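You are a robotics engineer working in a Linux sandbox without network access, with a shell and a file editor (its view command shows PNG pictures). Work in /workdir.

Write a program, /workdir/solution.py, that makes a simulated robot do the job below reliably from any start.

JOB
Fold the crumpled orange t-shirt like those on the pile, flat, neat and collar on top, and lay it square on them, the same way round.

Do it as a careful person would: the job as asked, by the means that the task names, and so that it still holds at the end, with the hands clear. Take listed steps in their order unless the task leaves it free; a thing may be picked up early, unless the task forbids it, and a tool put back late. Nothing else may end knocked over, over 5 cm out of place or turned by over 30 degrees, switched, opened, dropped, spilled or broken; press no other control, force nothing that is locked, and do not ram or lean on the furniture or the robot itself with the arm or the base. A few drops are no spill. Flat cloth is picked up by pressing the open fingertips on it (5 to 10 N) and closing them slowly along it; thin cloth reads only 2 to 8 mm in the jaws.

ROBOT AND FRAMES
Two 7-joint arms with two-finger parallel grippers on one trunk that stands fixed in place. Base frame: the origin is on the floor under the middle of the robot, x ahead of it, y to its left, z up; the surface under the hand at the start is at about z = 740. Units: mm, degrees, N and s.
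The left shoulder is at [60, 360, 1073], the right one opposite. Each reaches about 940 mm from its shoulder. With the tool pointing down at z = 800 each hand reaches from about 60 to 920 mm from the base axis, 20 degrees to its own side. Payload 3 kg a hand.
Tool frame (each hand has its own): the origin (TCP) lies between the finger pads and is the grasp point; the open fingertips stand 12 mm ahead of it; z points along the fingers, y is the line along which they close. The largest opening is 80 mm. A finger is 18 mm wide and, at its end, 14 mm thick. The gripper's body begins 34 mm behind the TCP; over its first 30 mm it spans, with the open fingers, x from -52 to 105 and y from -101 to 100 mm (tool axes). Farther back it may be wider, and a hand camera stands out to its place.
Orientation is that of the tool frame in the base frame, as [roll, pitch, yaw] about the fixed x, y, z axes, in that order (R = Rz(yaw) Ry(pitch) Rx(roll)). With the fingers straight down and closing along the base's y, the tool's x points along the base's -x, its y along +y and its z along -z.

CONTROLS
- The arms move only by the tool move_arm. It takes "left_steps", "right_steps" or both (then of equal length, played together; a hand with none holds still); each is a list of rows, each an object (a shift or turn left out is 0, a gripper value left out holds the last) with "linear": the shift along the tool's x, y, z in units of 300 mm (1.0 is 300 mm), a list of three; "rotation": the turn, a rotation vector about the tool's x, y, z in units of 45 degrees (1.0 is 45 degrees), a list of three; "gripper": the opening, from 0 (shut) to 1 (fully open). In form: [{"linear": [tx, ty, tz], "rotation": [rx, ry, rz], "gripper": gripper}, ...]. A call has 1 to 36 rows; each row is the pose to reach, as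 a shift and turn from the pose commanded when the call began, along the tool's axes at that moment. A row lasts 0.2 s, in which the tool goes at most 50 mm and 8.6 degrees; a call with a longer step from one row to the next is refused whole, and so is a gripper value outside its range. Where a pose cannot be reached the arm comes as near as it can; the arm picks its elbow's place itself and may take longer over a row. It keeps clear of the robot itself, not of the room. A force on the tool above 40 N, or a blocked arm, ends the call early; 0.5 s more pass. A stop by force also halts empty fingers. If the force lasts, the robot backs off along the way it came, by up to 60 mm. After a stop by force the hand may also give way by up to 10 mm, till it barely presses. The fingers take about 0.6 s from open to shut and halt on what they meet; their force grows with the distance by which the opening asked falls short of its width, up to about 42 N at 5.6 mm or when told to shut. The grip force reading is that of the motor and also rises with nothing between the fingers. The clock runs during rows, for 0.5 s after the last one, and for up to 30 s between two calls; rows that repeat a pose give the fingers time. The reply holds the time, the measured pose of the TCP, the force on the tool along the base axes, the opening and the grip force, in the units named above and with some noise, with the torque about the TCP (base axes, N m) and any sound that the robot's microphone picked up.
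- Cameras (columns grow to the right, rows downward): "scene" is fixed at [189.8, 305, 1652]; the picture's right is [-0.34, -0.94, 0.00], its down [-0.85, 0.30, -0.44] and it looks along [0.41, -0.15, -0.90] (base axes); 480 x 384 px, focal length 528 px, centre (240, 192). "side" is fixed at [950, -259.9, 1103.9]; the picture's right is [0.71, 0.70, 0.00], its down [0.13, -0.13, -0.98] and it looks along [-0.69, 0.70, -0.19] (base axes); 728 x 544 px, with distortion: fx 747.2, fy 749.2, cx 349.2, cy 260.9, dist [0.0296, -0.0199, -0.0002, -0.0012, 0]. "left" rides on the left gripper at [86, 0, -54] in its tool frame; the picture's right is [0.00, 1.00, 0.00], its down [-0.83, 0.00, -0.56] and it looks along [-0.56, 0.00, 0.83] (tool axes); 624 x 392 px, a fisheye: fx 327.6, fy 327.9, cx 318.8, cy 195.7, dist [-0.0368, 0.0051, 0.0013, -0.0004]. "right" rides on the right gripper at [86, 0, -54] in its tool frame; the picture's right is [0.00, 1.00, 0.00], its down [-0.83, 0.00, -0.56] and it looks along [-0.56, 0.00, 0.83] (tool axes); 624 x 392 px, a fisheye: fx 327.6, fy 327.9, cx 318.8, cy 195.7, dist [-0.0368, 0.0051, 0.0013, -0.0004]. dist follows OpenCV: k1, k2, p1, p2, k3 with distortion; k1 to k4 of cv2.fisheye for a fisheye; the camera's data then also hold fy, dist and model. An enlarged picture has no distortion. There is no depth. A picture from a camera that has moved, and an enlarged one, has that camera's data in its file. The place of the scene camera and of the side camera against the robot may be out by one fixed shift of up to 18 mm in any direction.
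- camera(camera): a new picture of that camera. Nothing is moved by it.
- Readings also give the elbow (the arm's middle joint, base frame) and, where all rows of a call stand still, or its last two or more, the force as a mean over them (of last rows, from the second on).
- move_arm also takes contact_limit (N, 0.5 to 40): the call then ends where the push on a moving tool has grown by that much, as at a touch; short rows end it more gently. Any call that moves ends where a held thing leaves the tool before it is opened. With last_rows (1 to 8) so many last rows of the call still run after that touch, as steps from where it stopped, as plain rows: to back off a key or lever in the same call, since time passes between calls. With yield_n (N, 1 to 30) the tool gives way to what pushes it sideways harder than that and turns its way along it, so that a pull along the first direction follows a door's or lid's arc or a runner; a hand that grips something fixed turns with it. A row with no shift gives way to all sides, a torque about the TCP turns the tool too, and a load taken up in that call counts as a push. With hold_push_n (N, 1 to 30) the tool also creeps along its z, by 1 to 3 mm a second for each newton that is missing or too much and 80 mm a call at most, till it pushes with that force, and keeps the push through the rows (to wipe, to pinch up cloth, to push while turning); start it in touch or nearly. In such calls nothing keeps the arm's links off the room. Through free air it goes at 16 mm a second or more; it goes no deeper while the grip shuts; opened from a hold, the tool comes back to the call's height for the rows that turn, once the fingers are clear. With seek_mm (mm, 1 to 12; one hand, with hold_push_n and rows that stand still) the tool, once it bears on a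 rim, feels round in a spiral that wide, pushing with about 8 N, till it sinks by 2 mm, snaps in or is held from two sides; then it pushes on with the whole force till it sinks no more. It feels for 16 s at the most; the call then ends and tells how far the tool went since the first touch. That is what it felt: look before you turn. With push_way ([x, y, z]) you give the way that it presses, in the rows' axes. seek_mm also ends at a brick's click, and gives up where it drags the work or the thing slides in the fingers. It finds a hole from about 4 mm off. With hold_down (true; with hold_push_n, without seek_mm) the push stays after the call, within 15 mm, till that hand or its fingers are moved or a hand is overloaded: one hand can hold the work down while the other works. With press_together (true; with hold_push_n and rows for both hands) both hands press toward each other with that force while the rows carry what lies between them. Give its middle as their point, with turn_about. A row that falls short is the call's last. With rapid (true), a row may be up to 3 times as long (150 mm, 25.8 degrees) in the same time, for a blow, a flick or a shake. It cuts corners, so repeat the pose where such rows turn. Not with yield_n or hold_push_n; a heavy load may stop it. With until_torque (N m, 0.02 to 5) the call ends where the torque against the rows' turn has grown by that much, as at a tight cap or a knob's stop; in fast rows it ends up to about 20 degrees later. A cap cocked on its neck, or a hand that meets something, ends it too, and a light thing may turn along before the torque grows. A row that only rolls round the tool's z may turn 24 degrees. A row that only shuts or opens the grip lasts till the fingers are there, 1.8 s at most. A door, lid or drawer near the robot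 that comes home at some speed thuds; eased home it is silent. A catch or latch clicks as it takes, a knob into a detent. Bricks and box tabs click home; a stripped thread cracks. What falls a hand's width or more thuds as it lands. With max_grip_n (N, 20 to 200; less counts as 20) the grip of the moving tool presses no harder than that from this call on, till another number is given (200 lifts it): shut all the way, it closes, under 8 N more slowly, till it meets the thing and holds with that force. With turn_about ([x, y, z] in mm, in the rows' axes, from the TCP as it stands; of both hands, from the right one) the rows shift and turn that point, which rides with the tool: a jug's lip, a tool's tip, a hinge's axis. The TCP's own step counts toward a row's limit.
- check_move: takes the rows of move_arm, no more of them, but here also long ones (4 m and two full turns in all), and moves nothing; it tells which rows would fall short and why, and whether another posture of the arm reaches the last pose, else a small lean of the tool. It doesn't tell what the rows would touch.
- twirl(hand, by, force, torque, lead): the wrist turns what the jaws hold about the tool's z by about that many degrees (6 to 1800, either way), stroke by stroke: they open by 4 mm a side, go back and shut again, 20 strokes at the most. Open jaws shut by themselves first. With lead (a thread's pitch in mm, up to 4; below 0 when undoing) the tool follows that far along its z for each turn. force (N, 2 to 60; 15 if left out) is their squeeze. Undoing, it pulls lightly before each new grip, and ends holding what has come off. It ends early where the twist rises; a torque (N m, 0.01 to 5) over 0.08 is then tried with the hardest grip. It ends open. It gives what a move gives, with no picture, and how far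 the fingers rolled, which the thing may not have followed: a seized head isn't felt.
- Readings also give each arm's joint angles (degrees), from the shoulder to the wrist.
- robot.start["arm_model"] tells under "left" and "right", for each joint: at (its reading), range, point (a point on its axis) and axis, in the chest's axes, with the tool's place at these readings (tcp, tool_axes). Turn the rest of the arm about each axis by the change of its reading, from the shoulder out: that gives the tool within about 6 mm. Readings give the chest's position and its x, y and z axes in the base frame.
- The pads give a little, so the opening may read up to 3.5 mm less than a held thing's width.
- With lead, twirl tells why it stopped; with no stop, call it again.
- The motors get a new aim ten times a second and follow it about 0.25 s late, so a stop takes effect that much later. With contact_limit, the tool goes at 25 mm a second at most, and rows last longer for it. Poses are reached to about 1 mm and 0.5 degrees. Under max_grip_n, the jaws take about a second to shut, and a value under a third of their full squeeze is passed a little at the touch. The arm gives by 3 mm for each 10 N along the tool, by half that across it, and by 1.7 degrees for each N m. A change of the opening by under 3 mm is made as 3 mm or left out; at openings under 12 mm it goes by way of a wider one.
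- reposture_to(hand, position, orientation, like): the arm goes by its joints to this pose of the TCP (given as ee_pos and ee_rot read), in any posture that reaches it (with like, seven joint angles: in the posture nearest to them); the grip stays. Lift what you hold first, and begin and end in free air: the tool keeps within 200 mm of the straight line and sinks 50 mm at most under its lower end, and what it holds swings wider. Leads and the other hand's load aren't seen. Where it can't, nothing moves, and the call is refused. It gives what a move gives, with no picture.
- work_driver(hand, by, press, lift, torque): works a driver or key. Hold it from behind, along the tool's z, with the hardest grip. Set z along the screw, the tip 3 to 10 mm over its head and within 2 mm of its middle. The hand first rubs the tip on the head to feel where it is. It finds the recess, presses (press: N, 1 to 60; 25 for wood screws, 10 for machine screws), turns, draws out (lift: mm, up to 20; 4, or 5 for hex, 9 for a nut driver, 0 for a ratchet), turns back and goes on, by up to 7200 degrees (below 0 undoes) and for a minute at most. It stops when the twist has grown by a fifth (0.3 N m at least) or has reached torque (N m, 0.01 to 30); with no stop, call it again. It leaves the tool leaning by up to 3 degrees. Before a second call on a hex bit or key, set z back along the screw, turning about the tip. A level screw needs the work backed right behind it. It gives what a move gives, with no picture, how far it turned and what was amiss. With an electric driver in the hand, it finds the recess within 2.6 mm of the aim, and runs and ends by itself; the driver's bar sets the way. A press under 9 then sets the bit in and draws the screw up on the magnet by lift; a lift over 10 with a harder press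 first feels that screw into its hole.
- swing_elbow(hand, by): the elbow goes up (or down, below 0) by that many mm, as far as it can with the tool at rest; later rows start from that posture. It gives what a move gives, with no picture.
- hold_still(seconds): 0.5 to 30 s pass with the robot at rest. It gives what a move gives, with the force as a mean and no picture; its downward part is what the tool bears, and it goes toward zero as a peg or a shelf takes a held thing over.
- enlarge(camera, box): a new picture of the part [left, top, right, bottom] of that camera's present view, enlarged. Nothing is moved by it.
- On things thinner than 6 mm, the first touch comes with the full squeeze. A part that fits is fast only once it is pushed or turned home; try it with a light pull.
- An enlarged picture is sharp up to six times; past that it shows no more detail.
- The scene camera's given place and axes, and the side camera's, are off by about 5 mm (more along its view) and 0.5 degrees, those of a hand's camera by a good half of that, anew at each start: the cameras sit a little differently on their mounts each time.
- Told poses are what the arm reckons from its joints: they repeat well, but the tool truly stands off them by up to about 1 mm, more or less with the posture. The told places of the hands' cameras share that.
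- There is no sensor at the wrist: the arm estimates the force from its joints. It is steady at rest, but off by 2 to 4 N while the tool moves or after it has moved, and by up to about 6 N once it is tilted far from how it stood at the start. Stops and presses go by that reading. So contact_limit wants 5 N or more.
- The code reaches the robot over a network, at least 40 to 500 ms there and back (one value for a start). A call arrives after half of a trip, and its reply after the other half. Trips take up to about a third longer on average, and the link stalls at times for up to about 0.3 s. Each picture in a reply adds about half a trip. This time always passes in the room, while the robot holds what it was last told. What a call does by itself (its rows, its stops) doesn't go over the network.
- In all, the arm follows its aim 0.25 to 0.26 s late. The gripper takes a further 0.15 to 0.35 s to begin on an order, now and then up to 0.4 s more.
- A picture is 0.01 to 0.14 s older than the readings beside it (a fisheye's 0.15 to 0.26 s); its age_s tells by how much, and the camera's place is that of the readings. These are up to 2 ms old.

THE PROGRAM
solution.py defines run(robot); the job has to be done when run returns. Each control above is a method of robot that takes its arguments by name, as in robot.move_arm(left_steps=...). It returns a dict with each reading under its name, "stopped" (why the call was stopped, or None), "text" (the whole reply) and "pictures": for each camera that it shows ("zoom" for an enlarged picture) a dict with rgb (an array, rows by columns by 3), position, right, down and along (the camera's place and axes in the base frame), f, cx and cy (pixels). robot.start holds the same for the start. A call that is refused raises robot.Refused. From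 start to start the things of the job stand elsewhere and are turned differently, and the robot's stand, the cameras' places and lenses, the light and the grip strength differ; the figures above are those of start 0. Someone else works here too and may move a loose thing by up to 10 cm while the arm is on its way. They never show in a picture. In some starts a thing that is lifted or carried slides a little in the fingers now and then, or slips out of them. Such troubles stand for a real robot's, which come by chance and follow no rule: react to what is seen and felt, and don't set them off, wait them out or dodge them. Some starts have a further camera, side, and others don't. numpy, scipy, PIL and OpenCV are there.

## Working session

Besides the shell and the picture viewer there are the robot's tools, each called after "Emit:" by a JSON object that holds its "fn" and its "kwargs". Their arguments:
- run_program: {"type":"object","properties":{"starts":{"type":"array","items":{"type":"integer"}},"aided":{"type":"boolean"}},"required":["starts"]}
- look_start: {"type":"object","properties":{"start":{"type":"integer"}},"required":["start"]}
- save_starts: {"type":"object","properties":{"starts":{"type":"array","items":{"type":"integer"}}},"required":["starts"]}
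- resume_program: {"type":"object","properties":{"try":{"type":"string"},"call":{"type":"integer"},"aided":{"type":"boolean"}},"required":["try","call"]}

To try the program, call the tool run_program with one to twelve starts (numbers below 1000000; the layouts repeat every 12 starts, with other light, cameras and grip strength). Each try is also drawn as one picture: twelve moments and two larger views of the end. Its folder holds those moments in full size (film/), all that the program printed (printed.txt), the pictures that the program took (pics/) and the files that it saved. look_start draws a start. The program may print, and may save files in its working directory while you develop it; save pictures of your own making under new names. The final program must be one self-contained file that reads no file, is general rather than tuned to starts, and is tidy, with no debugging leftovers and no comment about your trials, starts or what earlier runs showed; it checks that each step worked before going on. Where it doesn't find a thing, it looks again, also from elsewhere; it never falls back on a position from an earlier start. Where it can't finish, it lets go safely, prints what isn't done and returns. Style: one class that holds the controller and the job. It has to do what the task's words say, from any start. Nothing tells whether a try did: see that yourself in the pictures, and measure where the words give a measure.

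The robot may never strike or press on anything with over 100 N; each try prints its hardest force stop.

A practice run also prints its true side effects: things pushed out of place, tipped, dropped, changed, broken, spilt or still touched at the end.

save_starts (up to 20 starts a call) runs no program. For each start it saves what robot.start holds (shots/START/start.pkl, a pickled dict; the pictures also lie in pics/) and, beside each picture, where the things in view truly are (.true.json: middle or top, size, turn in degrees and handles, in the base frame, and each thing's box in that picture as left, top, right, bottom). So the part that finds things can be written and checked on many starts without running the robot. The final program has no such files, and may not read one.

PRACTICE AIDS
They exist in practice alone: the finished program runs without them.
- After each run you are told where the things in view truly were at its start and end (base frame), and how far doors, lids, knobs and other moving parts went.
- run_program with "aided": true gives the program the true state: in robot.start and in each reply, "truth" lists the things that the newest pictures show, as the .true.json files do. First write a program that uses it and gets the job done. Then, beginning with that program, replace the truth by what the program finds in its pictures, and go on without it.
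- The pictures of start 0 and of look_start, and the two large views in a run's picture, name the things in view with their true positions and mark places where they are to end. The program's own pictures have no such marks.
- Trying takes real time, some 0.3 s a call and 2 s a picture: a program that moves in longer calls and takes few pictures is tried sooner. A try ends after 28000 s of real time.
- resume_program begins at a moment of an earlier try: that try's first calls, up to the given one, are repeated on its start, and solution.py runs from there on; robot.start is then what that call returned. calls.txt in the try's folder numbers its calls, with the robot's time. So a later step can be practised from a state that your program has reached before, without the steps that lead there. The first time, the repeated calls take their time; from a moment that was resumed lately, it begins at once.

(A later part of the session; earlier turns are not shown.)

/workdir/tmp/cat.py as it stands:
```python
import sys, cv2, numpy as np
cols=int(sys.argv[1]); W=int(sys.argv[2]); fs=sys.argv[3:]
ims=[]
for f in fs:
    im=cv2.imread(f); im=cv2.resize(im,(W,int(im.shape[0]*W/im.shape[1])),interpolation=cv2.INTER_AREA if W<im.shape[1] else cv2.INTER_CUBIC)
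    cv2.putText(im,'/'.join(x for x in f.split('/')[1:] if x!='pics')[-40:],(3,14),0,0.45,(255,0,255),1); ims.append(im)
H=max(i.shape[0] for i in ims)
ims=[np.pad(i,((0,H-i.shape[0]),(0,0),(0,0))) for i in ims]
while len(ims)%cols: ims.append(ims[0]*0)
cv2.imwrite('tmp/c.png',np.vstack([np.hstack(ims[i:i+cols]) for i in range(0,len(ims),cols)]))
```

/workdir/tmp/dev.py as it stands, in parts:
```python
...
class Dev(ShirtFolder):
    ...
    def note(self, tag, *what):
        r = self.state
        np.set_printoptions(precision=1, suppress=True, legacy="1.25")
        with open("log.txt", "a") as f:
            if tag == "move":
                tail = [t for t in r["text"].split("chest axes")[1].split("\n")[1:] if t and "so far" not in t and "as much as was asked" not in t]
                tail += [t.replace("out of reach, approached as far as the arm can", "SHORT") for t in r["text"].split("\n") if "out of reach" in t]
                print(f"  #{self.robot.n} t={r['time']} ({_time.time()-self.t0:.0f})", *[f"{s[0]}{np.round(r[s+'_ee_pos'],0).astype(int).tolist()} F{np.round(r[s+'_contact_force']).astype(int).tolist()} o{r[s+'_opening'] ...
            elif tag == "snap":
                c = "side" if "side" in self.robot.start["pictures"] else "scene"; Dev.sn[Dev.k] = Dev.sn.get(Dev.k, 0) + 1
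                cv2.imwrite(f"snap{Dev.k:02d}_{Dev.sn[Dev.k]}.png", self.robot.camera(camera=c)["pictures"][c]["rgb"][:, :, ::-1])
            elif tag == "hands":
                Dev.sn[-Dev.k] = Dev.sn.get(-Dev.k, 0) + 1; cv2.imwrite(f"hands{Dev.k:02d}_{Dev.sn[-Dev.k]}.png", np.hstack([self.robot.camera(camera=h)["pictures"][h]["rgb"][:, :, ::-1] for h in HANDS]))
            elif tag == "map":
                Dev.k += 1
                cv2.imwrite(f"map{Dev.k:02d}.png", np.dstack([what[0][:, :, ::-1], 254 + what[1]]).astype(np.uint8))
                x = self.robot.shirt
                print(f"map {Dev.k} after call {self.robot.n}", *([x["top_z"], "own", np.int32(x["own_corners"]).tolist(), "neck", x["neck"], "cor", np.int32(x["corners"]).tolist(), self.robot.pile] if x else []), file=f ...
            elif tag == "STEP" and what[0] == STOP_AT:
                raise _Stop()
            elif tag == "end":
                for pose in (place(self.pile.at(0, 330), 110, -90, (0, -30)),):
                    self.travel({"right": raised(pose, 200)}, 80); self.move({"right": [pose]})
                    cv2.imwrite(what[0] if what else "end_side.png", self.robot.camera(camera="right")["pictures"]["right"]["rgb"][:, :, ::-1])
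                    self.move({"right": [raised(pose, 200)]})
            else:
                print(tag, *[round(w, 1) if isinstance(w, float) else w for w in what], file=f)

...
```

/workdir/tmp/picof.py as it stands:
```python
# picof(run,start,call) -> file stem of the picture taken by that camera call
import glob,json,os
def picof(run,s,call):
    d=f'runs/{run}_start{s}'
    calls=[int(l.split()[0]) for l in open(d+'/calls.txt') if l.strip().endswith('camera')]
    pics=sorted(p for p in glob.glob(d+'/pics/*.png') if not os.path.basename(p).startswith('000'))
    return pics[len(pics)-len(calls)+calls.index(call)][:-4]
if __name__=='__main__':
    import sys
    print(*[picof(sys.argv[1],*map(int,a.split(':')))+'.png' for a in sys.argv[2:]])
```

```bash
cd /workdir && cat tmp/tiles.py; for s in 0 7 3 5 8 10 11; do ls runs/036_start$s | grep -c "^map"; done
```

```text
import sys, cv2, numpy as np, os
# usage: grid.py RUN starts(comma) maps(comma) [zoom]  -> one row per start
Z=float(sys.argv[2]); C=int(sys.argv[1])
def tile(f,W,H=340):
    if not os.path.exists(f): return np.zeros((int(H*Z),int(W*Z),3),np.uint8)
    a=cv2.imread(f,-1); m=a[...,3]==255; im=a[...,:3].astype(np.float32)
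    r,c=np.nonzero(m); c0=int(np.clip((c.min()+c.max()-W)//2,0,im.shape[1]-W)); r0=int(np.clip((r.min()+r.max()-H)//2,0,im.shape[0]-H))
    im=im[r0:r0+H,c0:c0+W]; im=np.clip(im+1.0*(im-cv2.GaussianBlur(im,(0,0),5))*m[r0:r0+H,c0:c0+W,None],0,255).astype(np.uint8)
    im=cv2.resize(im,(int(W*Z),int(H*Z)),interpolation=cv2.INTER_CUBIC)
    for x in range(200,1100,100):
        rr=int(((1200-x)/2-r0)*Z); cv2.putText(im,str(x),(0,rr+4),0,0.3,(255,0,0),1)
        for y in range(-1000,1100,100):
            cc=int(((1050-y)/2-c0)*Z); cv2.drawMarker(im,(cc,rr),(255,80,0),cv2.MARKER_CROSS,4,1)
            if x==1000: cv2.putText(im,str(y),(cc-10,10),0,0.3,(255,0,0),1)
    cv2.putText(im,f.replace('runs/','').replace('.png',''),(3,im.shape[0]-5),0,0.45,(255,0,255),1); return im
T=[]
for a in sys.argv[3:]:
    r,ss,ks=a.split(':'); T+=[tile(f'runs/{r}_start{s}/map{int(k):02d}.png',400,330) for s in ss.split(',') for k in ks.split(',')]
T+=[0*T[0]]*(-len(T)%C)
cv2.imwrite('tmp/c.png',np.vstack([np.hstack(T[i:i+C]) for i in range(0,len(T),C)]))
5
6
10
15
13
12
2
```

```bash
cd /workdir && for s in 5 8 10; do echo "== $s"; grep -E "^(STEP|SETBACK|TEST|length|map|refused|shoulder)" runs/036_start$s/log.txt | sed -e 's/ cor .*//' -e 's/after call //' -e 's/, /,/g' -e 's/\.0//g' -e 's/ 0 \(False\|True\)//' | tr '\n' ';' | sed 's/;map/\nmap/g' | cut -c1-230; done; python tmp/tiles.py 6 0.8 036:0,7:2,3,4 036:5:2,3,4,5,6,7 036:10:2,3,4,5,6,7 036:8:2,5,6,7,8,9
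```

```text
== 5
map 1 6 851 own [[558,-252,745],[540,191,742],[790,-42,745],[753,-109,741]] neck [741,-41,780];STEP shake_out;TEST DROP ('left','right');SETBACK the shirt slipped from the right and the left hand
map 2 21 831 own [[947,119,744],[906,405,742],[824,412,741],[771,-11,741]] neck [831,178,742];STEP shake_out
map 3 39 1017 own [[391,46,514],[405,-96,287],[283,-39,401],[293,-94,966]] neck [297,-76,736];SETBACK the collar does not show;STEP open_out;length 682
map 4 49 1142 own [[517,61,747],[847,4,742],[620,8,743],[315,-105,1092]] neck [370,-108,854]
map 5 65 842 own [[340,-245,324],[415,-212,97],[326,-167,210],[330,-254,800]] neck [369,-276,538];SETBACK the collar does not show;STEP open_out;length 700
map 6 79 885 own [[614,185,747],[826,42,742],[620,204,741],[541,224,834]] neck [572,222,776];STEP take_tip;length 738
map 7 96 1198 own [[472,-86,776],[338,-89,1171],[407,-21,697],[760,43,744]] neck [612,5,749]
map 8 112 840 own [[321,-237,385],[359,-290,815],[322,-159,297],[278,-364,67]] neck [372,-213,150];SETBACK the collar does not show;STEP open_out;length 734
map 9 126 877 own [[516,205,742],[578,219,846],[576,245,741],[829,-33,746]] neck [634,176,741];STEP shake_out;SETBACK the shirt slipped from the left hand;STEP open_out;length 748;SETBACK the shirt is not in view;STEP open_out;len
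map 10 155 1203 own [[548,9,756],[776,-66,742],[733,-16,746],[342,-79,1183]] neck [388,-29,823]
map 11 171 838 own [[446,-224,275],[329,-315,29],[373,-295,114],[363,-288,817]] neck [318,-214,457];SETBACK the collar does not show;STEP open_out;length 768
map 12 185 865 own [[629,309,750],[732,-1,742],[724,70,743],[587,240,845]] neck [557,289,743];STEP shake_out
map 13 203 1012 own [[261,18,685],[347,-48,964],[376,5,442],[298,29,290]] neck [345,-47,331];SETBACK the collar does not show;STEP open_out;length 704
map 14 213 1161 own [[297,-107,828],[375,-83,1123],[615,108,742],[707,36,745]] neck [719,46,743]
map 15 229 840 own [[373,-311,507],[396,-249,771],[334,-235,256],[414,-159,114]] neck [321,-314,152];SETBACK the collar does not show;length 716;
== 8
map 1 6 848 own [[588,-11,745],[500,423,742],[782,234,745],[756,163,741]] neck [734,228,779];STEP shake_out
map 2 28 1006 own [[315,-8,1001],[321,127,579],[560,498,741],[547,121,742]] neck [749,288,742];shoulder [700. 168.] [ -72.6 -117. ] True;TEST DROP ['right'];SETBACK the shirt slipped from the right hand;STEP open_out;length 672
map 3 53 884 own [[621,271,741],[818,168,742],[569,230,741],[556,291,802]] neck [595,217,810];STEP shake_out;SETBACK the shirt lies out of reach
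map 4 56 884 own [[621,271,741],[818,168,742],[569,230,741],[556,291,802]] neck [595,217,810];STEP shake_out;SETBACK the shirt lies out of reach
map 5 59 884 own [[621,271,741],[818,168,742],[569,230,741],[556,291,802]] neck [595,217,810];STEP shake_out;SETBACK the shirt lies out of reach
map 6 62 884 own [[621,271,741],[818,168,742],[569,230,741],[556,291,802]] neck [595,217,810];STEP take_tip;length 708
map 7 84 873 own [[490,343,742],[549,282,840],[529,279,741],[837,139,741]] neck [622,171,762];STEP take_tip;length 728
map 8 105 860 own [[542,247,756],[647,134,748],[703,125,742],[579,268,817]] neck [580,281,780];STEP take_tip;length 754
map 9 122 1227 own [[730,86,753],[429,57,743],[337,-76,1220],[650,1,755]] neck [386,-71,868]
map 10 138 841 own [[418,-108,61],[411,-61,304],[366,-154,830],[335,-110,149]] neck [407,-206,489];SETBACK the collar does not show;STEP open_out;length 762
map 11 152 883 own [[707,124,742],[605,368,742],[588,245,863],[635,176,745]] neck [612,206,775];STEP take_tip;length 760
map 12 169 1229 own [[342,-75,1214],[469,30,819],[707,121,741],[460,-92,741]] neck [703,-14,749]
map 13 184 835 own [[371,-152,820],[365,-33,402],[413,-113,61],[305,-135,269]] neck [372,-135,109];SETBACK the collar does not show;length 748;
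== 10
map 1 6 849 own [[401,171,745],[300,601,742],[587,422,745],[563,350,741]] neck [539,414,779];STEP shake_out;TEST DROP ['right'];SETBACK the shirt slipped from the right hand;STEP open_out;length 450
map 2 32 832 own [[640,243,745],[455,481,743],[727,210,741],[599,187,741]] neck [706,154,741];STEP take_tip;length 450
map 3 55 830 own [[611,282,790],[450,402,751],[736,181,741],[601,225,741]] neck [683,111,742];STEP take_tip;length 450
map 4 76 844 own [[638,272,783],[357,462,762],[572,121,746],[703,131,741]] neck [578,171,741];STEP take_tip;length 450
map 5 99 839 own [[658,258,801],[425,509,748],[561,256,741],[617,134,741]] neck [614,224,741];STEP shake_out
map 6 116 1023 own [[359,311,772],[325,622,752],[389,499,743],[279,153,897]] neck [438,265,749];shoulder [356. 222.] [ -62.2 -145.7] True;refused it found no way there; nothing moved;SETBACK the shirt is no longer where it was see
map 7 135 881 own [[439,458,755],[545,375,742],[543,228,741],[390,412,843]] neck [508,403,751];STEP take_tip;length 704
map 8 152 1262 own [[539,220,752],[436,216,774],[339,121,1229],[505,241,766]] neck [356,62,1000]
map 9 167 850 own [[363,769,745],[284,567,759],[320,67,815],[297,633,768]] neck [401,275,742];SETBACK the collar does not show;STEP open_out;length 724
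map 10 181 894 own [[586,304,742],[440,468,744],[443,442,859],[500,490,757]] neck [479,417,784];STEP take_tip;length 726
map 11 200 1269 own [[326,91,1236],[292,62,839],[603,173,751],[492,205,759]] neck [600,198,778]
map 12 215 840 own [[305,27,806],[569,316,742],[341,716,759],[348,548,741]] neck [323,707,777];SETBACK the collar does not show;length 726;
```

View /workdir/tmp/c.png

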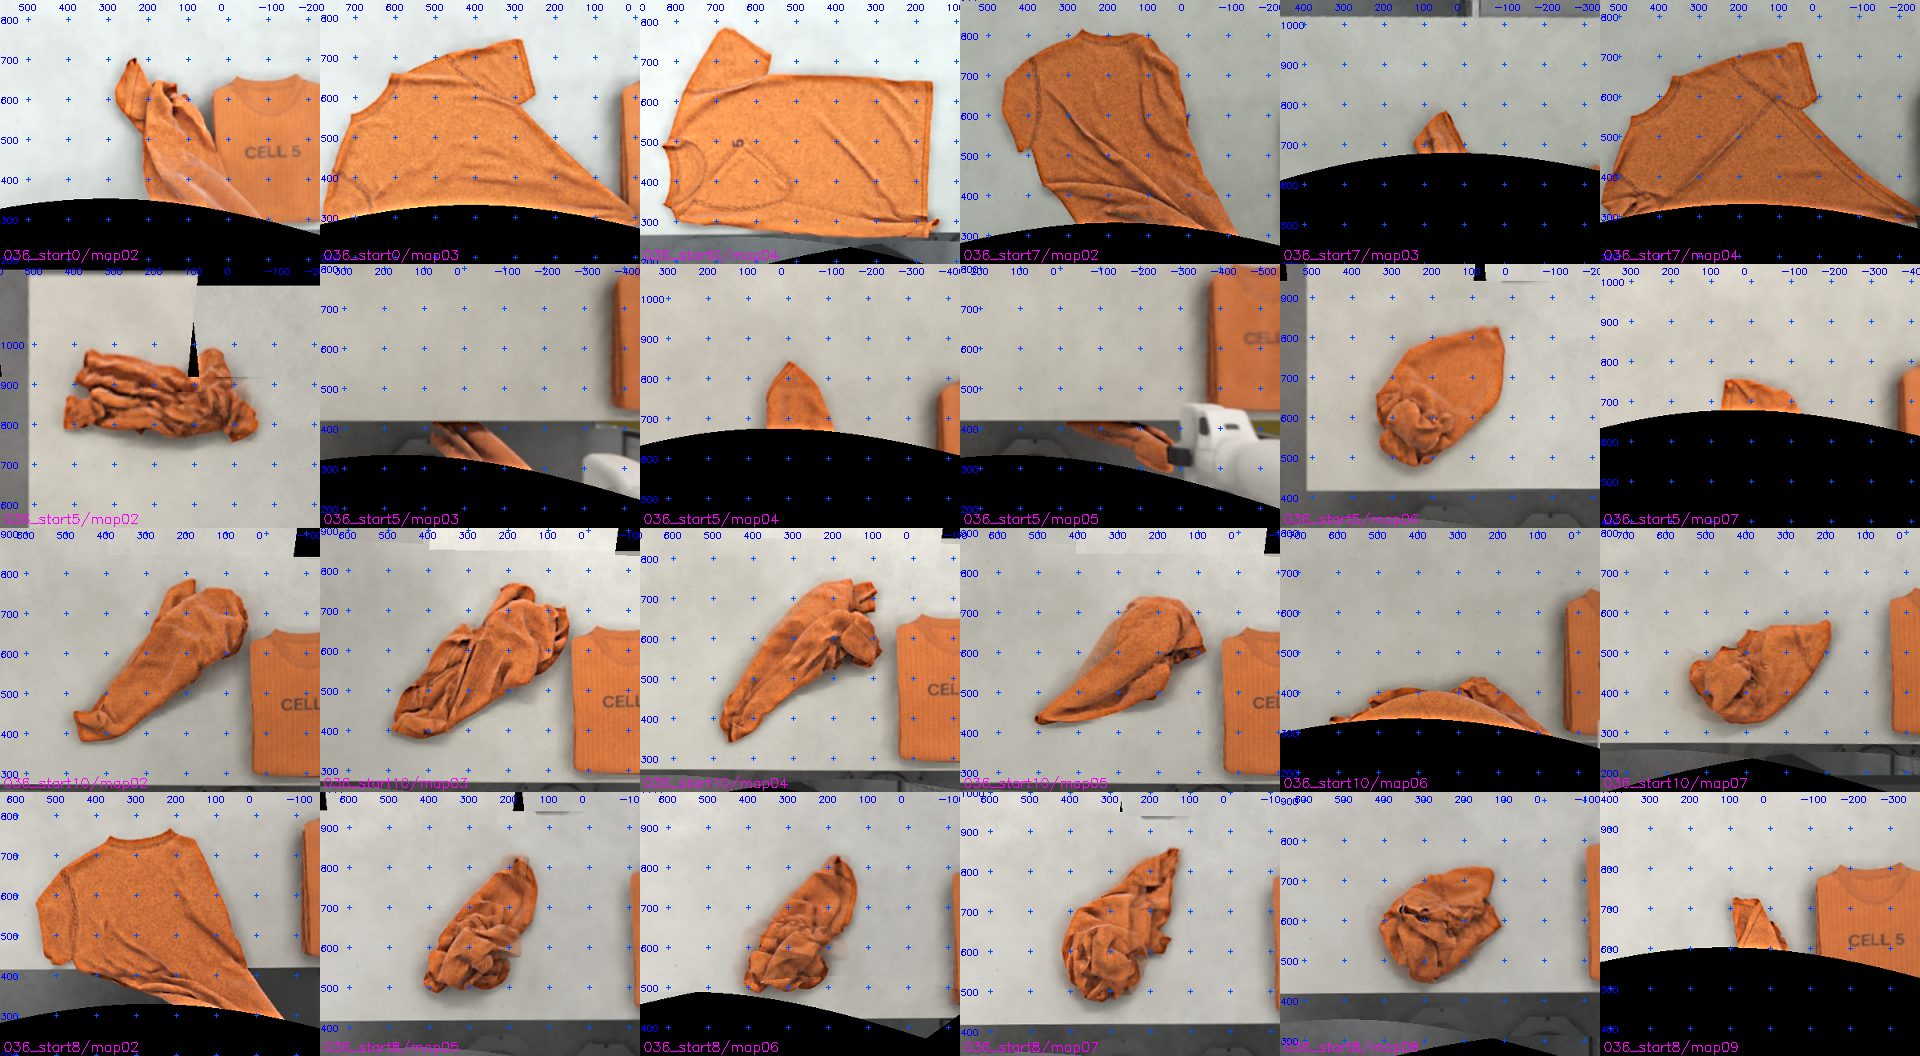

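```bash
cd /workdir && sed -n '/^map 2 /,/^map 3 /p' runs/036_start3/log.txt | cut -c1-220; ls runs/036_start3 runs/036_start10 runs/036_start8| grep -E "snap|hands" | tr '\n' ' '; sed -n '/TEST DROP/,/^map 2 /p' runs/036_start10/log.txt | cut -c1-260; python tmp/cat.py 3 620 runs/036_start3/snap02_1.png runs/036_start3/snap05_1.png runs/036_start8/snap09_1.png runs/036_start10/hands01_1.png runs/036_start10/hands02_1.png runs/036_start3/hands01_1.png runs/036_start0/snap02_1.png runs/036_start7/snap03_1.png runs/036_start10/snap11_1.png
```

```text
map 2 after call 29 1210.0 own [[338, -114, 1209], [371, -123, 744], [810, 26, 766], [405, -66, 679]] neck [664.0, -48.0, 745.0] cor [[812, 15, 764], [796, 49, 753], [335, -61, 1171], [338, -114, 1209]] {True: ([630.0, -
  #30 t=60.0 (475) l[788,11,862] F[1,-1,2] o43.9 j[21,54,60,-133] r[339,-92,1215] F[0,0,0] o2.6 j[19,128,84,-56]
share left 19.4 1963
  #32 t=61.6 (493) l[789,10,803] F[0,0,1] o43.9 j[20,51,57,-132] r[339,-92,1215] F[1,0,0] o2.6 j[19,128,84,-56]
  #33 t=66.2 (535) l[789,11,756] F[0,0,6] o43.9 j[19,47,54,-132] r[339,-92,1215] F[1,0,0] o2.6 j[19,128,84,-56]
  #34 t=67.1 (544) l[789,11,756] F[0,0,5] o43.9 j[19,46,54,-132] r[339,-92,1215] F[1,0,-1] o2.6 j[19,128,84,-56]
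  #35 t=68.5 (557) l[790,10,756] F[1,0,4] o20.4 j[19,46,55,-132] r[339,-92,1215] F[1,0,0] o2.6 j[19,128,84,-56]
  #36 t=70.3 (578) l[790,11,756] F[0,1,4] o4.8 j[19,46,55,-132] r[339,-92,1215] F[1,0,0] o2.6 j[19,128,84,-56]
  #37 t=76.7 (662) l[916,548,1268] F[2,-2,-1] o4.6 j[8,50,36,-99] r[918,-149,1267] F[0,2,-1] o2.6 j[8,49,33,-73]
  #39 t=81.5 (728) l[386,545,887] F[1,0,-1] o4.6 j[1,161,27,-119] r[389,-149,886] F[0,1,0] o2.6 j[18,158,28,-60]
  #40 t=82.7 (748) l[387,545,887] F[0,0,0] o40.6 j[1,161,27,-120] r[390,-149,886] F[0,1,0] o2.6 j[18,158,28,-60]
  #41 t=84.3 (783) l[386,545,967] F[0,0,-1] o40.6 j[0,158,43,-119] r[390,-149,886] F[0,0,-1] o2.6 j[18,158,28,-60]
  #42 t=85.6 (798) l[386,544,967] F[0,0,0] o40.6 j[0,158,43,-119] r[369,-218,836] F[-1,1,-1] o2.6 j[13,164,22,-66]
  #43 t=89.0 (830) l[568,178,1293] F[-2,0,0] o79.9 j[45,69,114,26] r[369,-218,836] F[-1,1,0] o2.6 j[13,164,22,-66]
  #44 t=91.0 (847) l[570,180,1292] F[0,1,0] o79.9 j[8,69,114,20] r[370,-218,836] F[0,1,0] o2.6 j[13,164,22,-66]
map 3 after call 45 832.0 own [[369, -240, 830], [446, -227, 370], [392, -150, 33], [291, -211, 278]] neck [369.0, -221.0, 126.0] cor [[449, -236, 377], [428, -104, 262], [282, -178, 290], [339, -283, 182]] {True: ([630.
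hands01_1.png hands02_1.png hands03_1.png hands04_1.png hands06_1.png hands07_1.png hands09_1.png hands10_1.png hands12_1.png snap05_1.png snap08_1.png snap11_1.png hands01_1.png hands03_1.png hands04_1.png hands06_1.png hands07_1.png hands07_2.png hands09_1.png hands10_1.png hands10_2.png hands10_3.png hands10_4.png hands10_5.png snap02_1.png snap05_1.png snap08_1.png hands02_1.png hands06_1.png hands07_1.png hands08_1.png hands10_1.png hands11_1.png hands13_1.png snap01_1.png snap09_1.png snap12_1.png TEST DROP ['right']
  #17 t=32.0 (211) l[643,632,1440] F[1,2,0] o5.0 j[-16,48,92,-117] r[644,236,1440] F[-2,0,-1] o40.0 j[11,46,32,-41]
  #18 t=33.2 (220) l[643,632,1440] F[1,2,0] o5.0 j[-16,48,92,-117] r[644,236,1440] F[-2,0,-1] o0.0 j[11,46,32,-41]
SETBACK the shirt slipped from the right hand
STEP open_out 0 False
  #19 t=37.2 (250) l[644,632,1439] F[1,1,-1] o5.0 j[-16,48,92,-117] r[440,-162,921] F[0,1,0] o80.0 j[9,156,29,-107]
  #20 t=41.2 (289) l[641,182,1529] F[0,1,1] o5.0 j[2,48,86,-73] r[440,-162,921] F[0,1,-1] o80.0 j[9,156,29,-107]
length 450.0
  #25 t=48.0 (370) l[432,414,997] F[2,0,0] o5.0 j[-11,156,49,-94] r[440,-161,921] F[0,1,0] o80.0 j[9,156,29,-107]
  #26 t=49.6 (389) l[431,415,870] F[2,0,1] o5.0 j[-14,161,24,-96] r[440,-162,921] F[0,0,0] o80.0 j[9,156,29,-107]
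  #27 t=51.0 (404) l[431,415,870] F[2,0,1] o40.0 j[-14,161,24,-96] r[440,-161,921] F[0,1,0] o80.0 j[9,156,29,-107]
  #28 t=52.5 (408) l[431,415,951] F[2,0,0] o40.0 j[-12,158,40,-94] r[440,-161,921] F[-1,0,0] o80.0 j[9,156,29,-107]
work [475.6 136. ]
  #29 t=56.1 (411) l[498,633,1290] F[2,-3,-1] o80.0 j[-15,79,110,-32] r[456,137,1292] F[0,0,0] o80.0 j[33,47,110,58]
  #30 t=57.6 (413) l[498,633,1290] F[2,-3,0] o80.0 j[-15,79,110,-32] r[455,136,1292] F[-1,1,-1] o80.0 j[9,47,111,53]
pile [473.7 -93.9] 0.4 [355.7 278.3]
map 2 after call 32 832.0 own [[640, 243, 745], [455, 481, 743], [727, 210, 741], [599, 187, 741]] neck [706.0, 154.0, 741.0] cor [[780, 187, 751], [442, 482, 744], [378, 453, 749], [687, 48, 751]] {True: ([480.0, -94.0], -89.0), False: ([486.0, -102.0], -91.0
```

View /workdir/tmp/c.png

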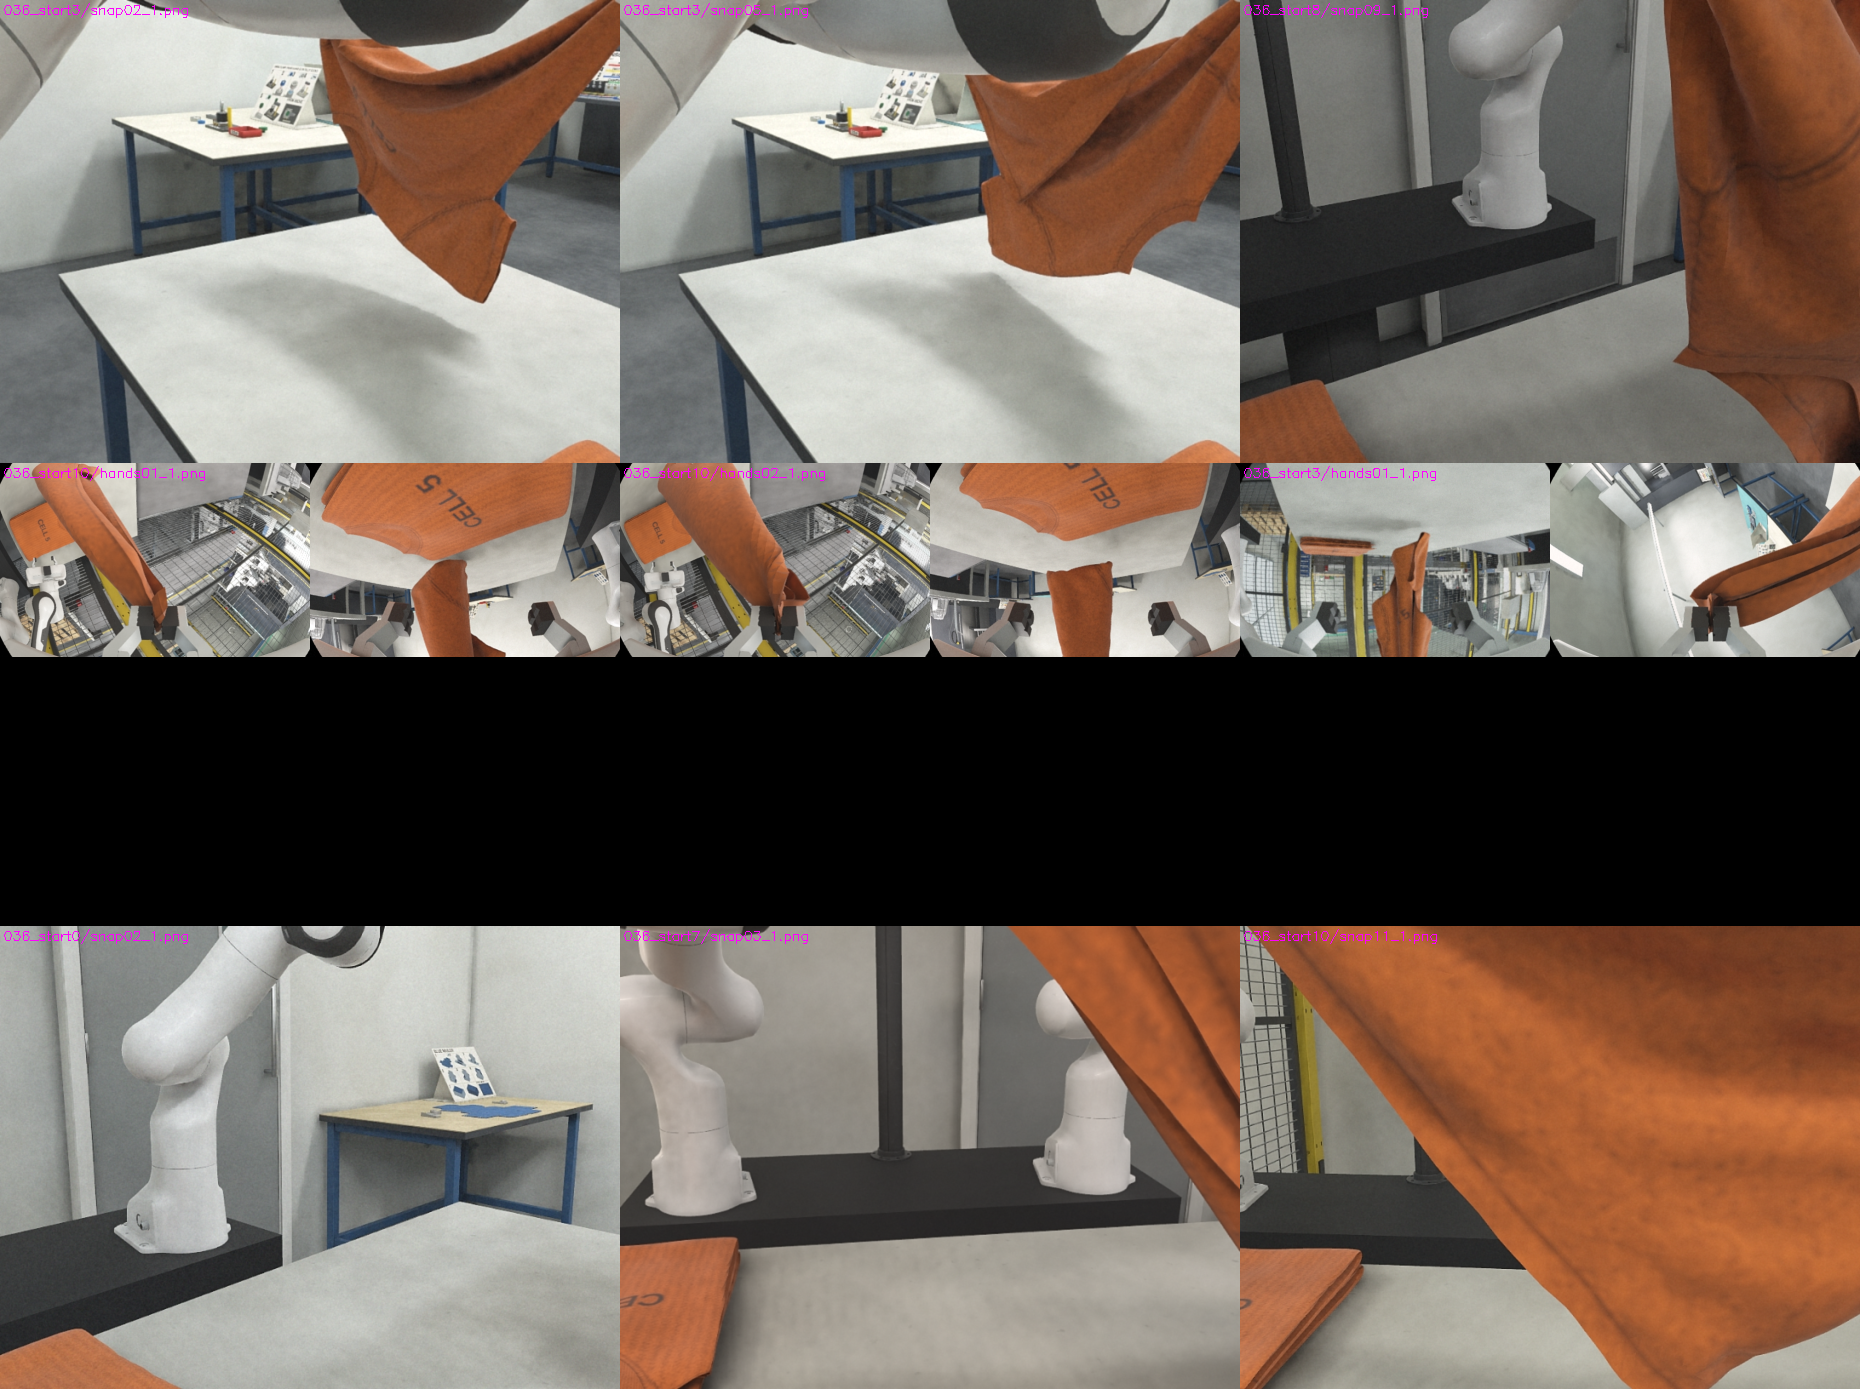

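```bash
cd /workdir && python tmp/pinchtab.py lay_on_pile left 035 036 | cut -c1-220; for s in 2 4; do tail -60 runs/036_start$s/log.txt | grep -E "touch|grown|limit" | sed -e 's/.* r\[/r[/' | cut -c1-40 | tr '\n' ' '; echo; done; for s in 1 2 6; do grep -B2 -A1 "passed its limit" runs/036_start$s/log.txt | head -4 | sed -e 's/ l\[[^r]*r\[/ r[/' | cut -c1-330; done
```

```text
  #204 t=369.2 (2975) r[533,-115,760] F[-2,1,1] o80.1 j[11,113,54,-26] !! ['right hand SHORT: row 1']
  #205 t=370.4 (2976) r[534,-143,760] F[-1,2,0] o80.1 j[10,117,52,-26]
  #206 t=372.8 (3009) r[533,-243,765] F[-1,1,-1] o80.1 j[5,126,45,-30] !! ['stopped in row 9 (right hand): the force on the tool passed its limit at 40 N (the readings are from after the stop); the commanded pose is now the measured one']
  #208 t=375.0 (3015) r[533,-193,915] F[-1,2,-3] o80.1 j[12,125,62,-40]
  #172 t=357.6 (2715) r[532,-107,902] F[0,-2,0] o79.9 j[2,116,64,-37]
  #173 t=359.7 (2716) r[532,-111,759] F[0,-1,-1] o79.9 j[0,114,51,-30]
  #174 t=362.0 (2730) r[532,-177,762] F[1,-2,0] o79.9 j[-2,122,46,-32] !! ['stopped in row 8 (right hand): the force on the tool passed its limit at 40 N (the readings are from after the stop); the commanded pose is now the measured one']
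  #176 t=364.7 (2737) r[531,-128,912] F[0,-1,-1] o79.9 j[3,119,64,-39]
  #180 t=316.9 (2622) r[634,41,902] F[1,-1,-2] o80.1 j[15,63,88,-39]
  #181 t=318.7 (2623) r[638,36,759] F[1,-2,-1] o80.1 j[12,60,78,-35]
  #182 t=323.5 (2680) r[642,-215,769] F[0,-1,0] o79.8 j[8,102,56,-40] !! ['stopped in row 21 (right hand): the force on the tool passed its limit at 40 N (the readings are from after the stop); the commanded pose is now the measured one']
  #184 t=325.7 (2685) r[640,-166,919] F[0,-2,-1] o80.1 j[12,100,70,-46]Traceback (most recent call last):
  File "/workdir/tmp/pinchtab.py", line 23, in <module>
    col,_=ShirtFolder.laid_flat(pic,4.0); t=np.uint8(col[...,::-1]).copy(); om=ShirtFolder.orange(col)
          ^^^^^^^^^^^^^^^^^^^^^
AttributeError: type object 'ShirtFolder' has no attribute 'laid_flat'. Did you mean: 'lay_flaw'?
```

```bash
cd /workdir && cat tmp/pregrip.py; cat tmp/poses.py
```

```text
# pregrip.py hand RUN:starts ... : hand pictures over the packet's grips, laid flat, with the fingers' true landing places
import sys,re,cv2,json,numpy as np
sys.path.insert(0,'tmp'); sys.path.insert(0,'.')
from picof import picof
import main
from main import *
hand=sys.argv[1]; T=[]
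for arg in sys.argv[2:]:
  run,ss=arg.split(':')
  for s in ss.split(','):
    L=open(f'runs/{run}_start{s}/log.txt').read().split('\n')
    i=next(i for i,l in enumerate(L) if l.startswith('STEP lay_on')); j=next(j for j in range(i,len(L)) if L[j].startswith("share"))
    cams=[int(l.split()[0]) for l in open(f'runs/{run}_start{s}/calls.txt') if l.strip().endswith('camera') and float(l.split()[1])>=float([x for x in L[:j] if x.startswith("  #")][-1].split()[1][2:])-0.05]
    d=next(d for d in range(j,len(L)) if L[d].startswith('dip right')); h=HANDS.index(hand)
    p=[np.array(eval(x)) for x in re.findall(r' [lr](\[.*?\])',L[d+1])][h]; o=[re.findall(r' o([\d.]+)',l)[h] for l in L[d+1:d+9] if l.startswith('  #')]
    n=int(L[d+1].split()[0][1:]); full=open(f'runs/{run}_start{s}/full.txt').read().split(f'--- #{n} ')[1]
    R=Rotation.from_euler('xyz',eval(re.search(hand+r'_ee_rot: (\[.*?\])',full)[1]),degrees=True)
    st=picof(run,int(s),cams[h]); pic=json.load(open(st+'.json')); pic['rgb']=cv2.imread(st+'.png')[...,::-1]
    main.MAP_X,main.MAP_Y=np.meshgrid(p[0]+np.arange(75,-75,-.5),p[1]+np.arange(75,-75,-.5),indexing='ij')
    col,_=ShirtFolder.laid_flat(pic,8.0); t=np.uint8(col[...,::-1]).copy()
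    for a in (-1,1):
        q=R.apply([[x,a*(float(o[0])/2+y),12] for x,y in((-9,0),(9,0),(9,14),(-9,14))]); cv2.polylines(t,[np.int32(150-2*q[:,1::-1])],True,(255,0,0),1)
    cv2.putText(t,f'{run} s{s} {o[2]} {o[4]} '+L[d-1+h].split()[-1],(3,16),0,.55,(255,0,0),1); T.append(t)
T+=[0*T[0]]*(-len(T)%6)
cv2.imwrite('tmp/c.png',np.vstack([np.hstack(T[i:i+6]) for i in range(0,len(T),6)]))
import sys,re,numpy as np
sys.path.insert(0,'.')
from main import *
# poses.py RUN start first last
run_,st,a,b=sys.argv[1],sys.argv[2],int(sys.argv[3]),int(sys.argv[4])
t=open(f'runs/{run_}_start{st}/full.txt').read().split('--- #')[1:]
f=ShirtFolder.__new__(ShirtFolder)
for blk in t:
    n=int(blk.split()[0])
    if not a<=n<=b: continue
    f.state={k:eval(v) for k,v in re.findall(r'^(\w+(?: angles)?): (\[.*\]|[-\d.]+)$',blk,re.M)}
    print(n,f.state['time'],*[f"{h[0]}{np.round(f.measured(h,-90 if h=='left' else 90)).astype(int).tolist()} o{f.state[h+'_opening']}" for h in HANDS])
```

```bash
cd /workdir && sed -i -E 's/ShirtFolder\.laid_flat\(pic,([0-9.a-zA-Z_]+)\)/ShirtFolder.seen_at(pic,main.MAP_X,main.MAP_Y,740+\1)/' tmp/pregrip.py tmp/pinchtab.py tmp/liftview.py; python tmp/pregrip.py left 035:0,8 036:1,9 035:1,2,3,4,5,6,7,9,10 036:2,4,6; cp tmp/c.png tmp/c1.png; python tmp/poses.py 036 6 179 184; python tmp/poses.py 036 2 172 176;  python tmp/poses.py 036 1 204 208; python tmp/poses.py 036 4 222 236; grep -h -B1 "^pile" runs/036_start{4,9}/log.txt | tail -4 | cut -c1-200
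```

```text
180 316.9 l[517, 379, 1291, 0, -15, 0] o80.1 r[634, 41, 902, 90, 0, -30] o80.1
181 318.7 l[517, 379, 1291, 0, -15, 0] o80.1 r[638, 36, 759, 90, 0, -30] o80.1
182 323.5 l[517, 379, 1291, 0, -15, 0] o80.1 r[642, -215, 769, 90, -1, -30] o79.8
184 325.7 l[517, 379, 1290, 0, -15, 0] o80.1 r[640, -166, 919, 90, -1, -30] o80.1
172 357.6 l[478, 380, 1290, 0, -15, 0] o79.9 r[532, -107, 902, 90, 1, -30] o79.9
173 359.7 l[478, 380, 1290, 0, -15, 0] o79.9 r[532, -111, 759, 90, 0, -30] o79.9
174 362.0 l[478, 380, 1290, 0, -15, 0] o79.9 r[532, -177, 762, 90, 0, -30] o79.9
176 364.7 l[478, 380, 1290, 0, -15, 0] o79.9 r[531, -128, 912, 90, 0, -30] o79.9
204 369.2 l[479, 380, 1290, 0, -15, 0] o80.1 r[533, -115, 760, 89, 0, -30] o80.1
205 370.4 l[479, 380, 1290, 0, -15, 0] o80.1 r[534, -143, 760, 89, 0, -30] o80.1
206 372.8 l[479, 380, 1290, 0, -15, 0] o80.1 r[533, -243, 765, 89, -1, -30] o80.1
208 375.0 l[479, 380, 1290, 0, -15, 0] o80.1 r[533, -193, 915, 89, -1, -30] o80.1
222 390.3 l[514, 380, 1292, 0, -15, 0] o80.0 r[484, -281, 803, 88, 0, 0] o50.0
223 391.3 l[515, 380, 1292, 0, -15, 0] o80.0 r[485, -281, 854, 88, -1, 0] o49.8
224 392.5 l[514, 380, 1292, 0, -15, 0] o80.0 r[585, -284, 853, 88, -1, 0] o49.8
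225 393.5 l[514, 380, 1292, 0, -15, 0] o80.0 r[585, -284, 815, 88, -1, 0] o49.8
226 395.2 l[514, 380, 1292, 0, -15, 0] o80.0 r[586, -283, 804, 88, -1, 0] o49.8
227 396.2 l[514, 380, 1292, 0, -15, 0] o80.0 r[584, -284, 854, 88, 0, 0] o49.8
228 397.3 l[514, 380, 1292, 0, -15, 0] o80.0 r[684, -286, 854, 88, 0, 0] o49.8
229 398.3 l[514, 380, 1292, 0, -15, 0] o80.0 r[684, -286, 815, 88, 0, 0] o49.8
230 400.1 l[514, 380, 1292, 0, -15, 0] o80.0 r[685, -286, 804, 88, 0, 0] o49.8
231 401.1 l[515, 380, 1292, 0, -15, 0] o80.0 r[684, -286, 853, 88, 0, 0] o49.8
232 402.0 l[514, 380, 1292, 0, -15, 0] o80.0 r[774, -288, 853, 87, 0, 0] o49.8
233 403.0 l[514, 380, 1292, 0, -15, 0] o80.0 r[774, -288, 816, 87, 0, 0] o49.8
234 405.0 l[514, 380, 1292, 0, -15, 0] o80.0 r[775, -288, 800, 87, 0, 0] o50.0
235 406.0 l[514, 380, 1292, 0, -15, 0] o80.0 r[774, -287, 854, 88, 0, 0] o49.8
236 408.9 l[514, 380, 1292, 0, -15, 0] o80.0 r[481, -517, 854, 88, 0, 0] o49.8
pile [ 474. -345.] 0.0 [352. 278.]
--
  #205 t=373.5 (2886) l[481,381,1292] F[0,1,-1] o79.7 j[4,97,110,-3] r[442,-399,1293] F[0,0,0] o79.7 j[-4,104,110,-4]
pile [ 474. -406.] 0.0 [356. 304.]
```

View /workdir/tmp/c1.png

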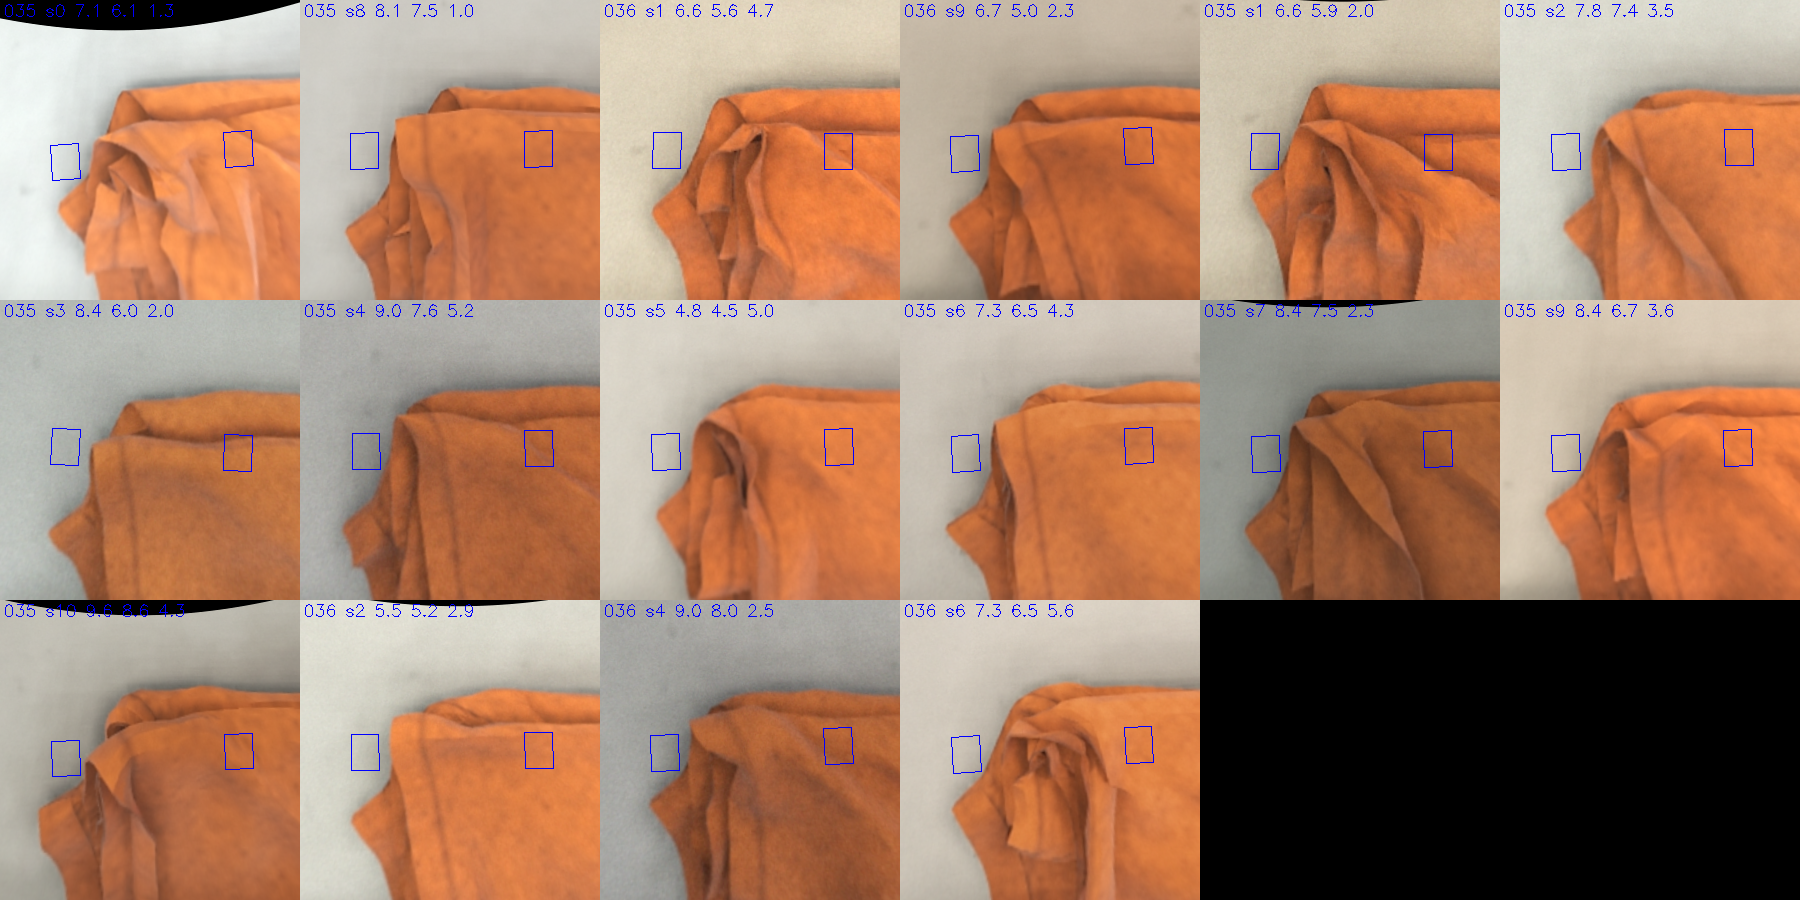

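```bash
cd /workdir && ls runs/036_start{1,9,2,6}/hands* runs/035_start{0,8}/hands* | tr '\n' ' '; python - <<'E'
import cv2, numpy as np, glob
T=[]
for r,s,k in [('035',0,0),('035',8,0),('036',1,0),('036',9,0),('035',0,1),('035',8,1),('036',1,1),('036',9,1),('036',2,0),('036',4,0),('036',6,0),('035',5,0)]:
    f=sorted(glob.glob(f'runs/{r}_start{s}/hands*'))[k]; a=cv2.imread(f)[:, 90:540].copy()
    cv2.putText(a,f[5:],(3,16),0,.55,(255,0,0),1); T.append(a)
cv2.imwrite('tmp/c.png',np.vstack([np.hstack(T[i:i+4]) for i in range(0,len(T),4)]))
E
for r in 036_start1 036_start9 036_start4; do sed -n '/^STEP lay_on/,$p' runs/$r/log.txt | sed -n '/^dip left/,/^share right/p' | head -9 | cut -c1-150; done
```

```text
runs/035_start0/hands08_1.png runs/035_start0/hands10_1.png runs/035_start0/hands10_2.png runs/035_start0/hands11_1.png runs/035_start8/hands11_1.png runs/035_start8/hands13_1.png runs/035_start8/hands13_2.png runs/035_start8/hands14_1.png runs/036_start1/hands08_1.png runs/036_start1/hands10_1.png runs/036_start1/hands10_2.png runs/036_start1/hands11_1.png runs/036_start2/hands08_1.png runs/036_start2/hands08_2.png runs/036_start2/hands09_1.png runs/036_start6/hands08_1.png runs/036_start6/hands08_2.png runs/036_start6/hands09_1.png runs/036_start9/hands08_1.png runs/036_start9/hands10_1.png runs/036_start9/hands10_2.png runs/036_start9/hands11_1.png dip left 4.7
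dip right 2.0
  #120 t=239.2 (1657) l[641,327,759] F[0,0,1] o72.4 j[15,116,29,-177] r[419,332,759] F[-2,2,8] o72.4 j[17,57,58,84]
  #121 t=242.1 (1703) l[642,311,762] F[1,4,9] o6.6 j[14,116,29,-175] r[419,317,761] F[1,2,8] o8.4 j[17,64,54,86]
  #122 t=242.9 (1717) l[642,311,762] F[1,3,8] o6.6 j[14,116,29,-175] r[419,317,761] F[1,2,8] o8.4 j[17,64,54,86]
swing
  #123 t=244.1 (1737) l[643,311,762] F[-1,2,7] o6.6 j[15,116,29,-175] r[420,317,761] F[1,4,8] o8.4 j[6,65,51,81] !! ['right hand SHORT: row 1']
  #124 t=245.7 (1766) l[642,260,859] F[-2,2,0] o5.6 j[15,100,66,-168] r[416,261,856] F[1,-1,3] o8.0 j[12,90,46,75]
share left 100.0 114
dip left 2.3
dip right 2.9
  #118 t=239.4 (1655) l[664,335,757] F[0,-1,5] o73.2 j[-8,113,28,-191] r[431,317,760] F[0,1,4] o72.7 j[-4,63,50,72]
  #119 t=242.2 (1701) l[666,319,759] F[-2,0,9] o6.7 j[-8,112,29,-189] r[432,301,762] F[0,3,7] o9.6 j[-5,70,47,73]
  #120 t=243.0 (1716) l[666,319,759] F[-2,-1,9] o6.7 j[-8,112,29,-189] r[432,301,762] F[0,3,7] o9.4 j[-5,70,47,73]
  #121 t=244.7 (1746) l[669,256,858] F[0,-1,0] o4.8 j[-12,93,70,-176] r[432,246,859] F[-1,1,1] o8.6 j[1,92,44,65]
share left 100.0 115
share right 0.0 112
dip left 3.1
dip left 2.5
dip right 2.2
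  #148 t=289.5 (2165) l[664,297,758] F[0,0,7] o73.1 j[14,113,28,-167] r[437,296,758] F[2,-4,3] o72.9 j[-8,71,45,70]
  #149 t=292.5 (2215) l[666,281,760] F[-1,1,12] o9.0 j[14,112,28,-165] r[439,281,761] F[2,0,7] o8.2 j[-8,76,43,70]
  #150 t=293.3 (2227) l[666,281,760] F[-1,1,12] o9.0 j[14,112,28,-165] r[439,281,761] F[2,0,7] o8.2 j[-8,76,43,70]
  #151 t=294.9 (2251) l[667,231,854] F[-1,0,1] o8.4 j[17,92,69,-162] r[438,223,855] F[3,-1,-1] o7.6 j[-4,97,40,61]
share left 0.0 114
share right 0.0 113
```

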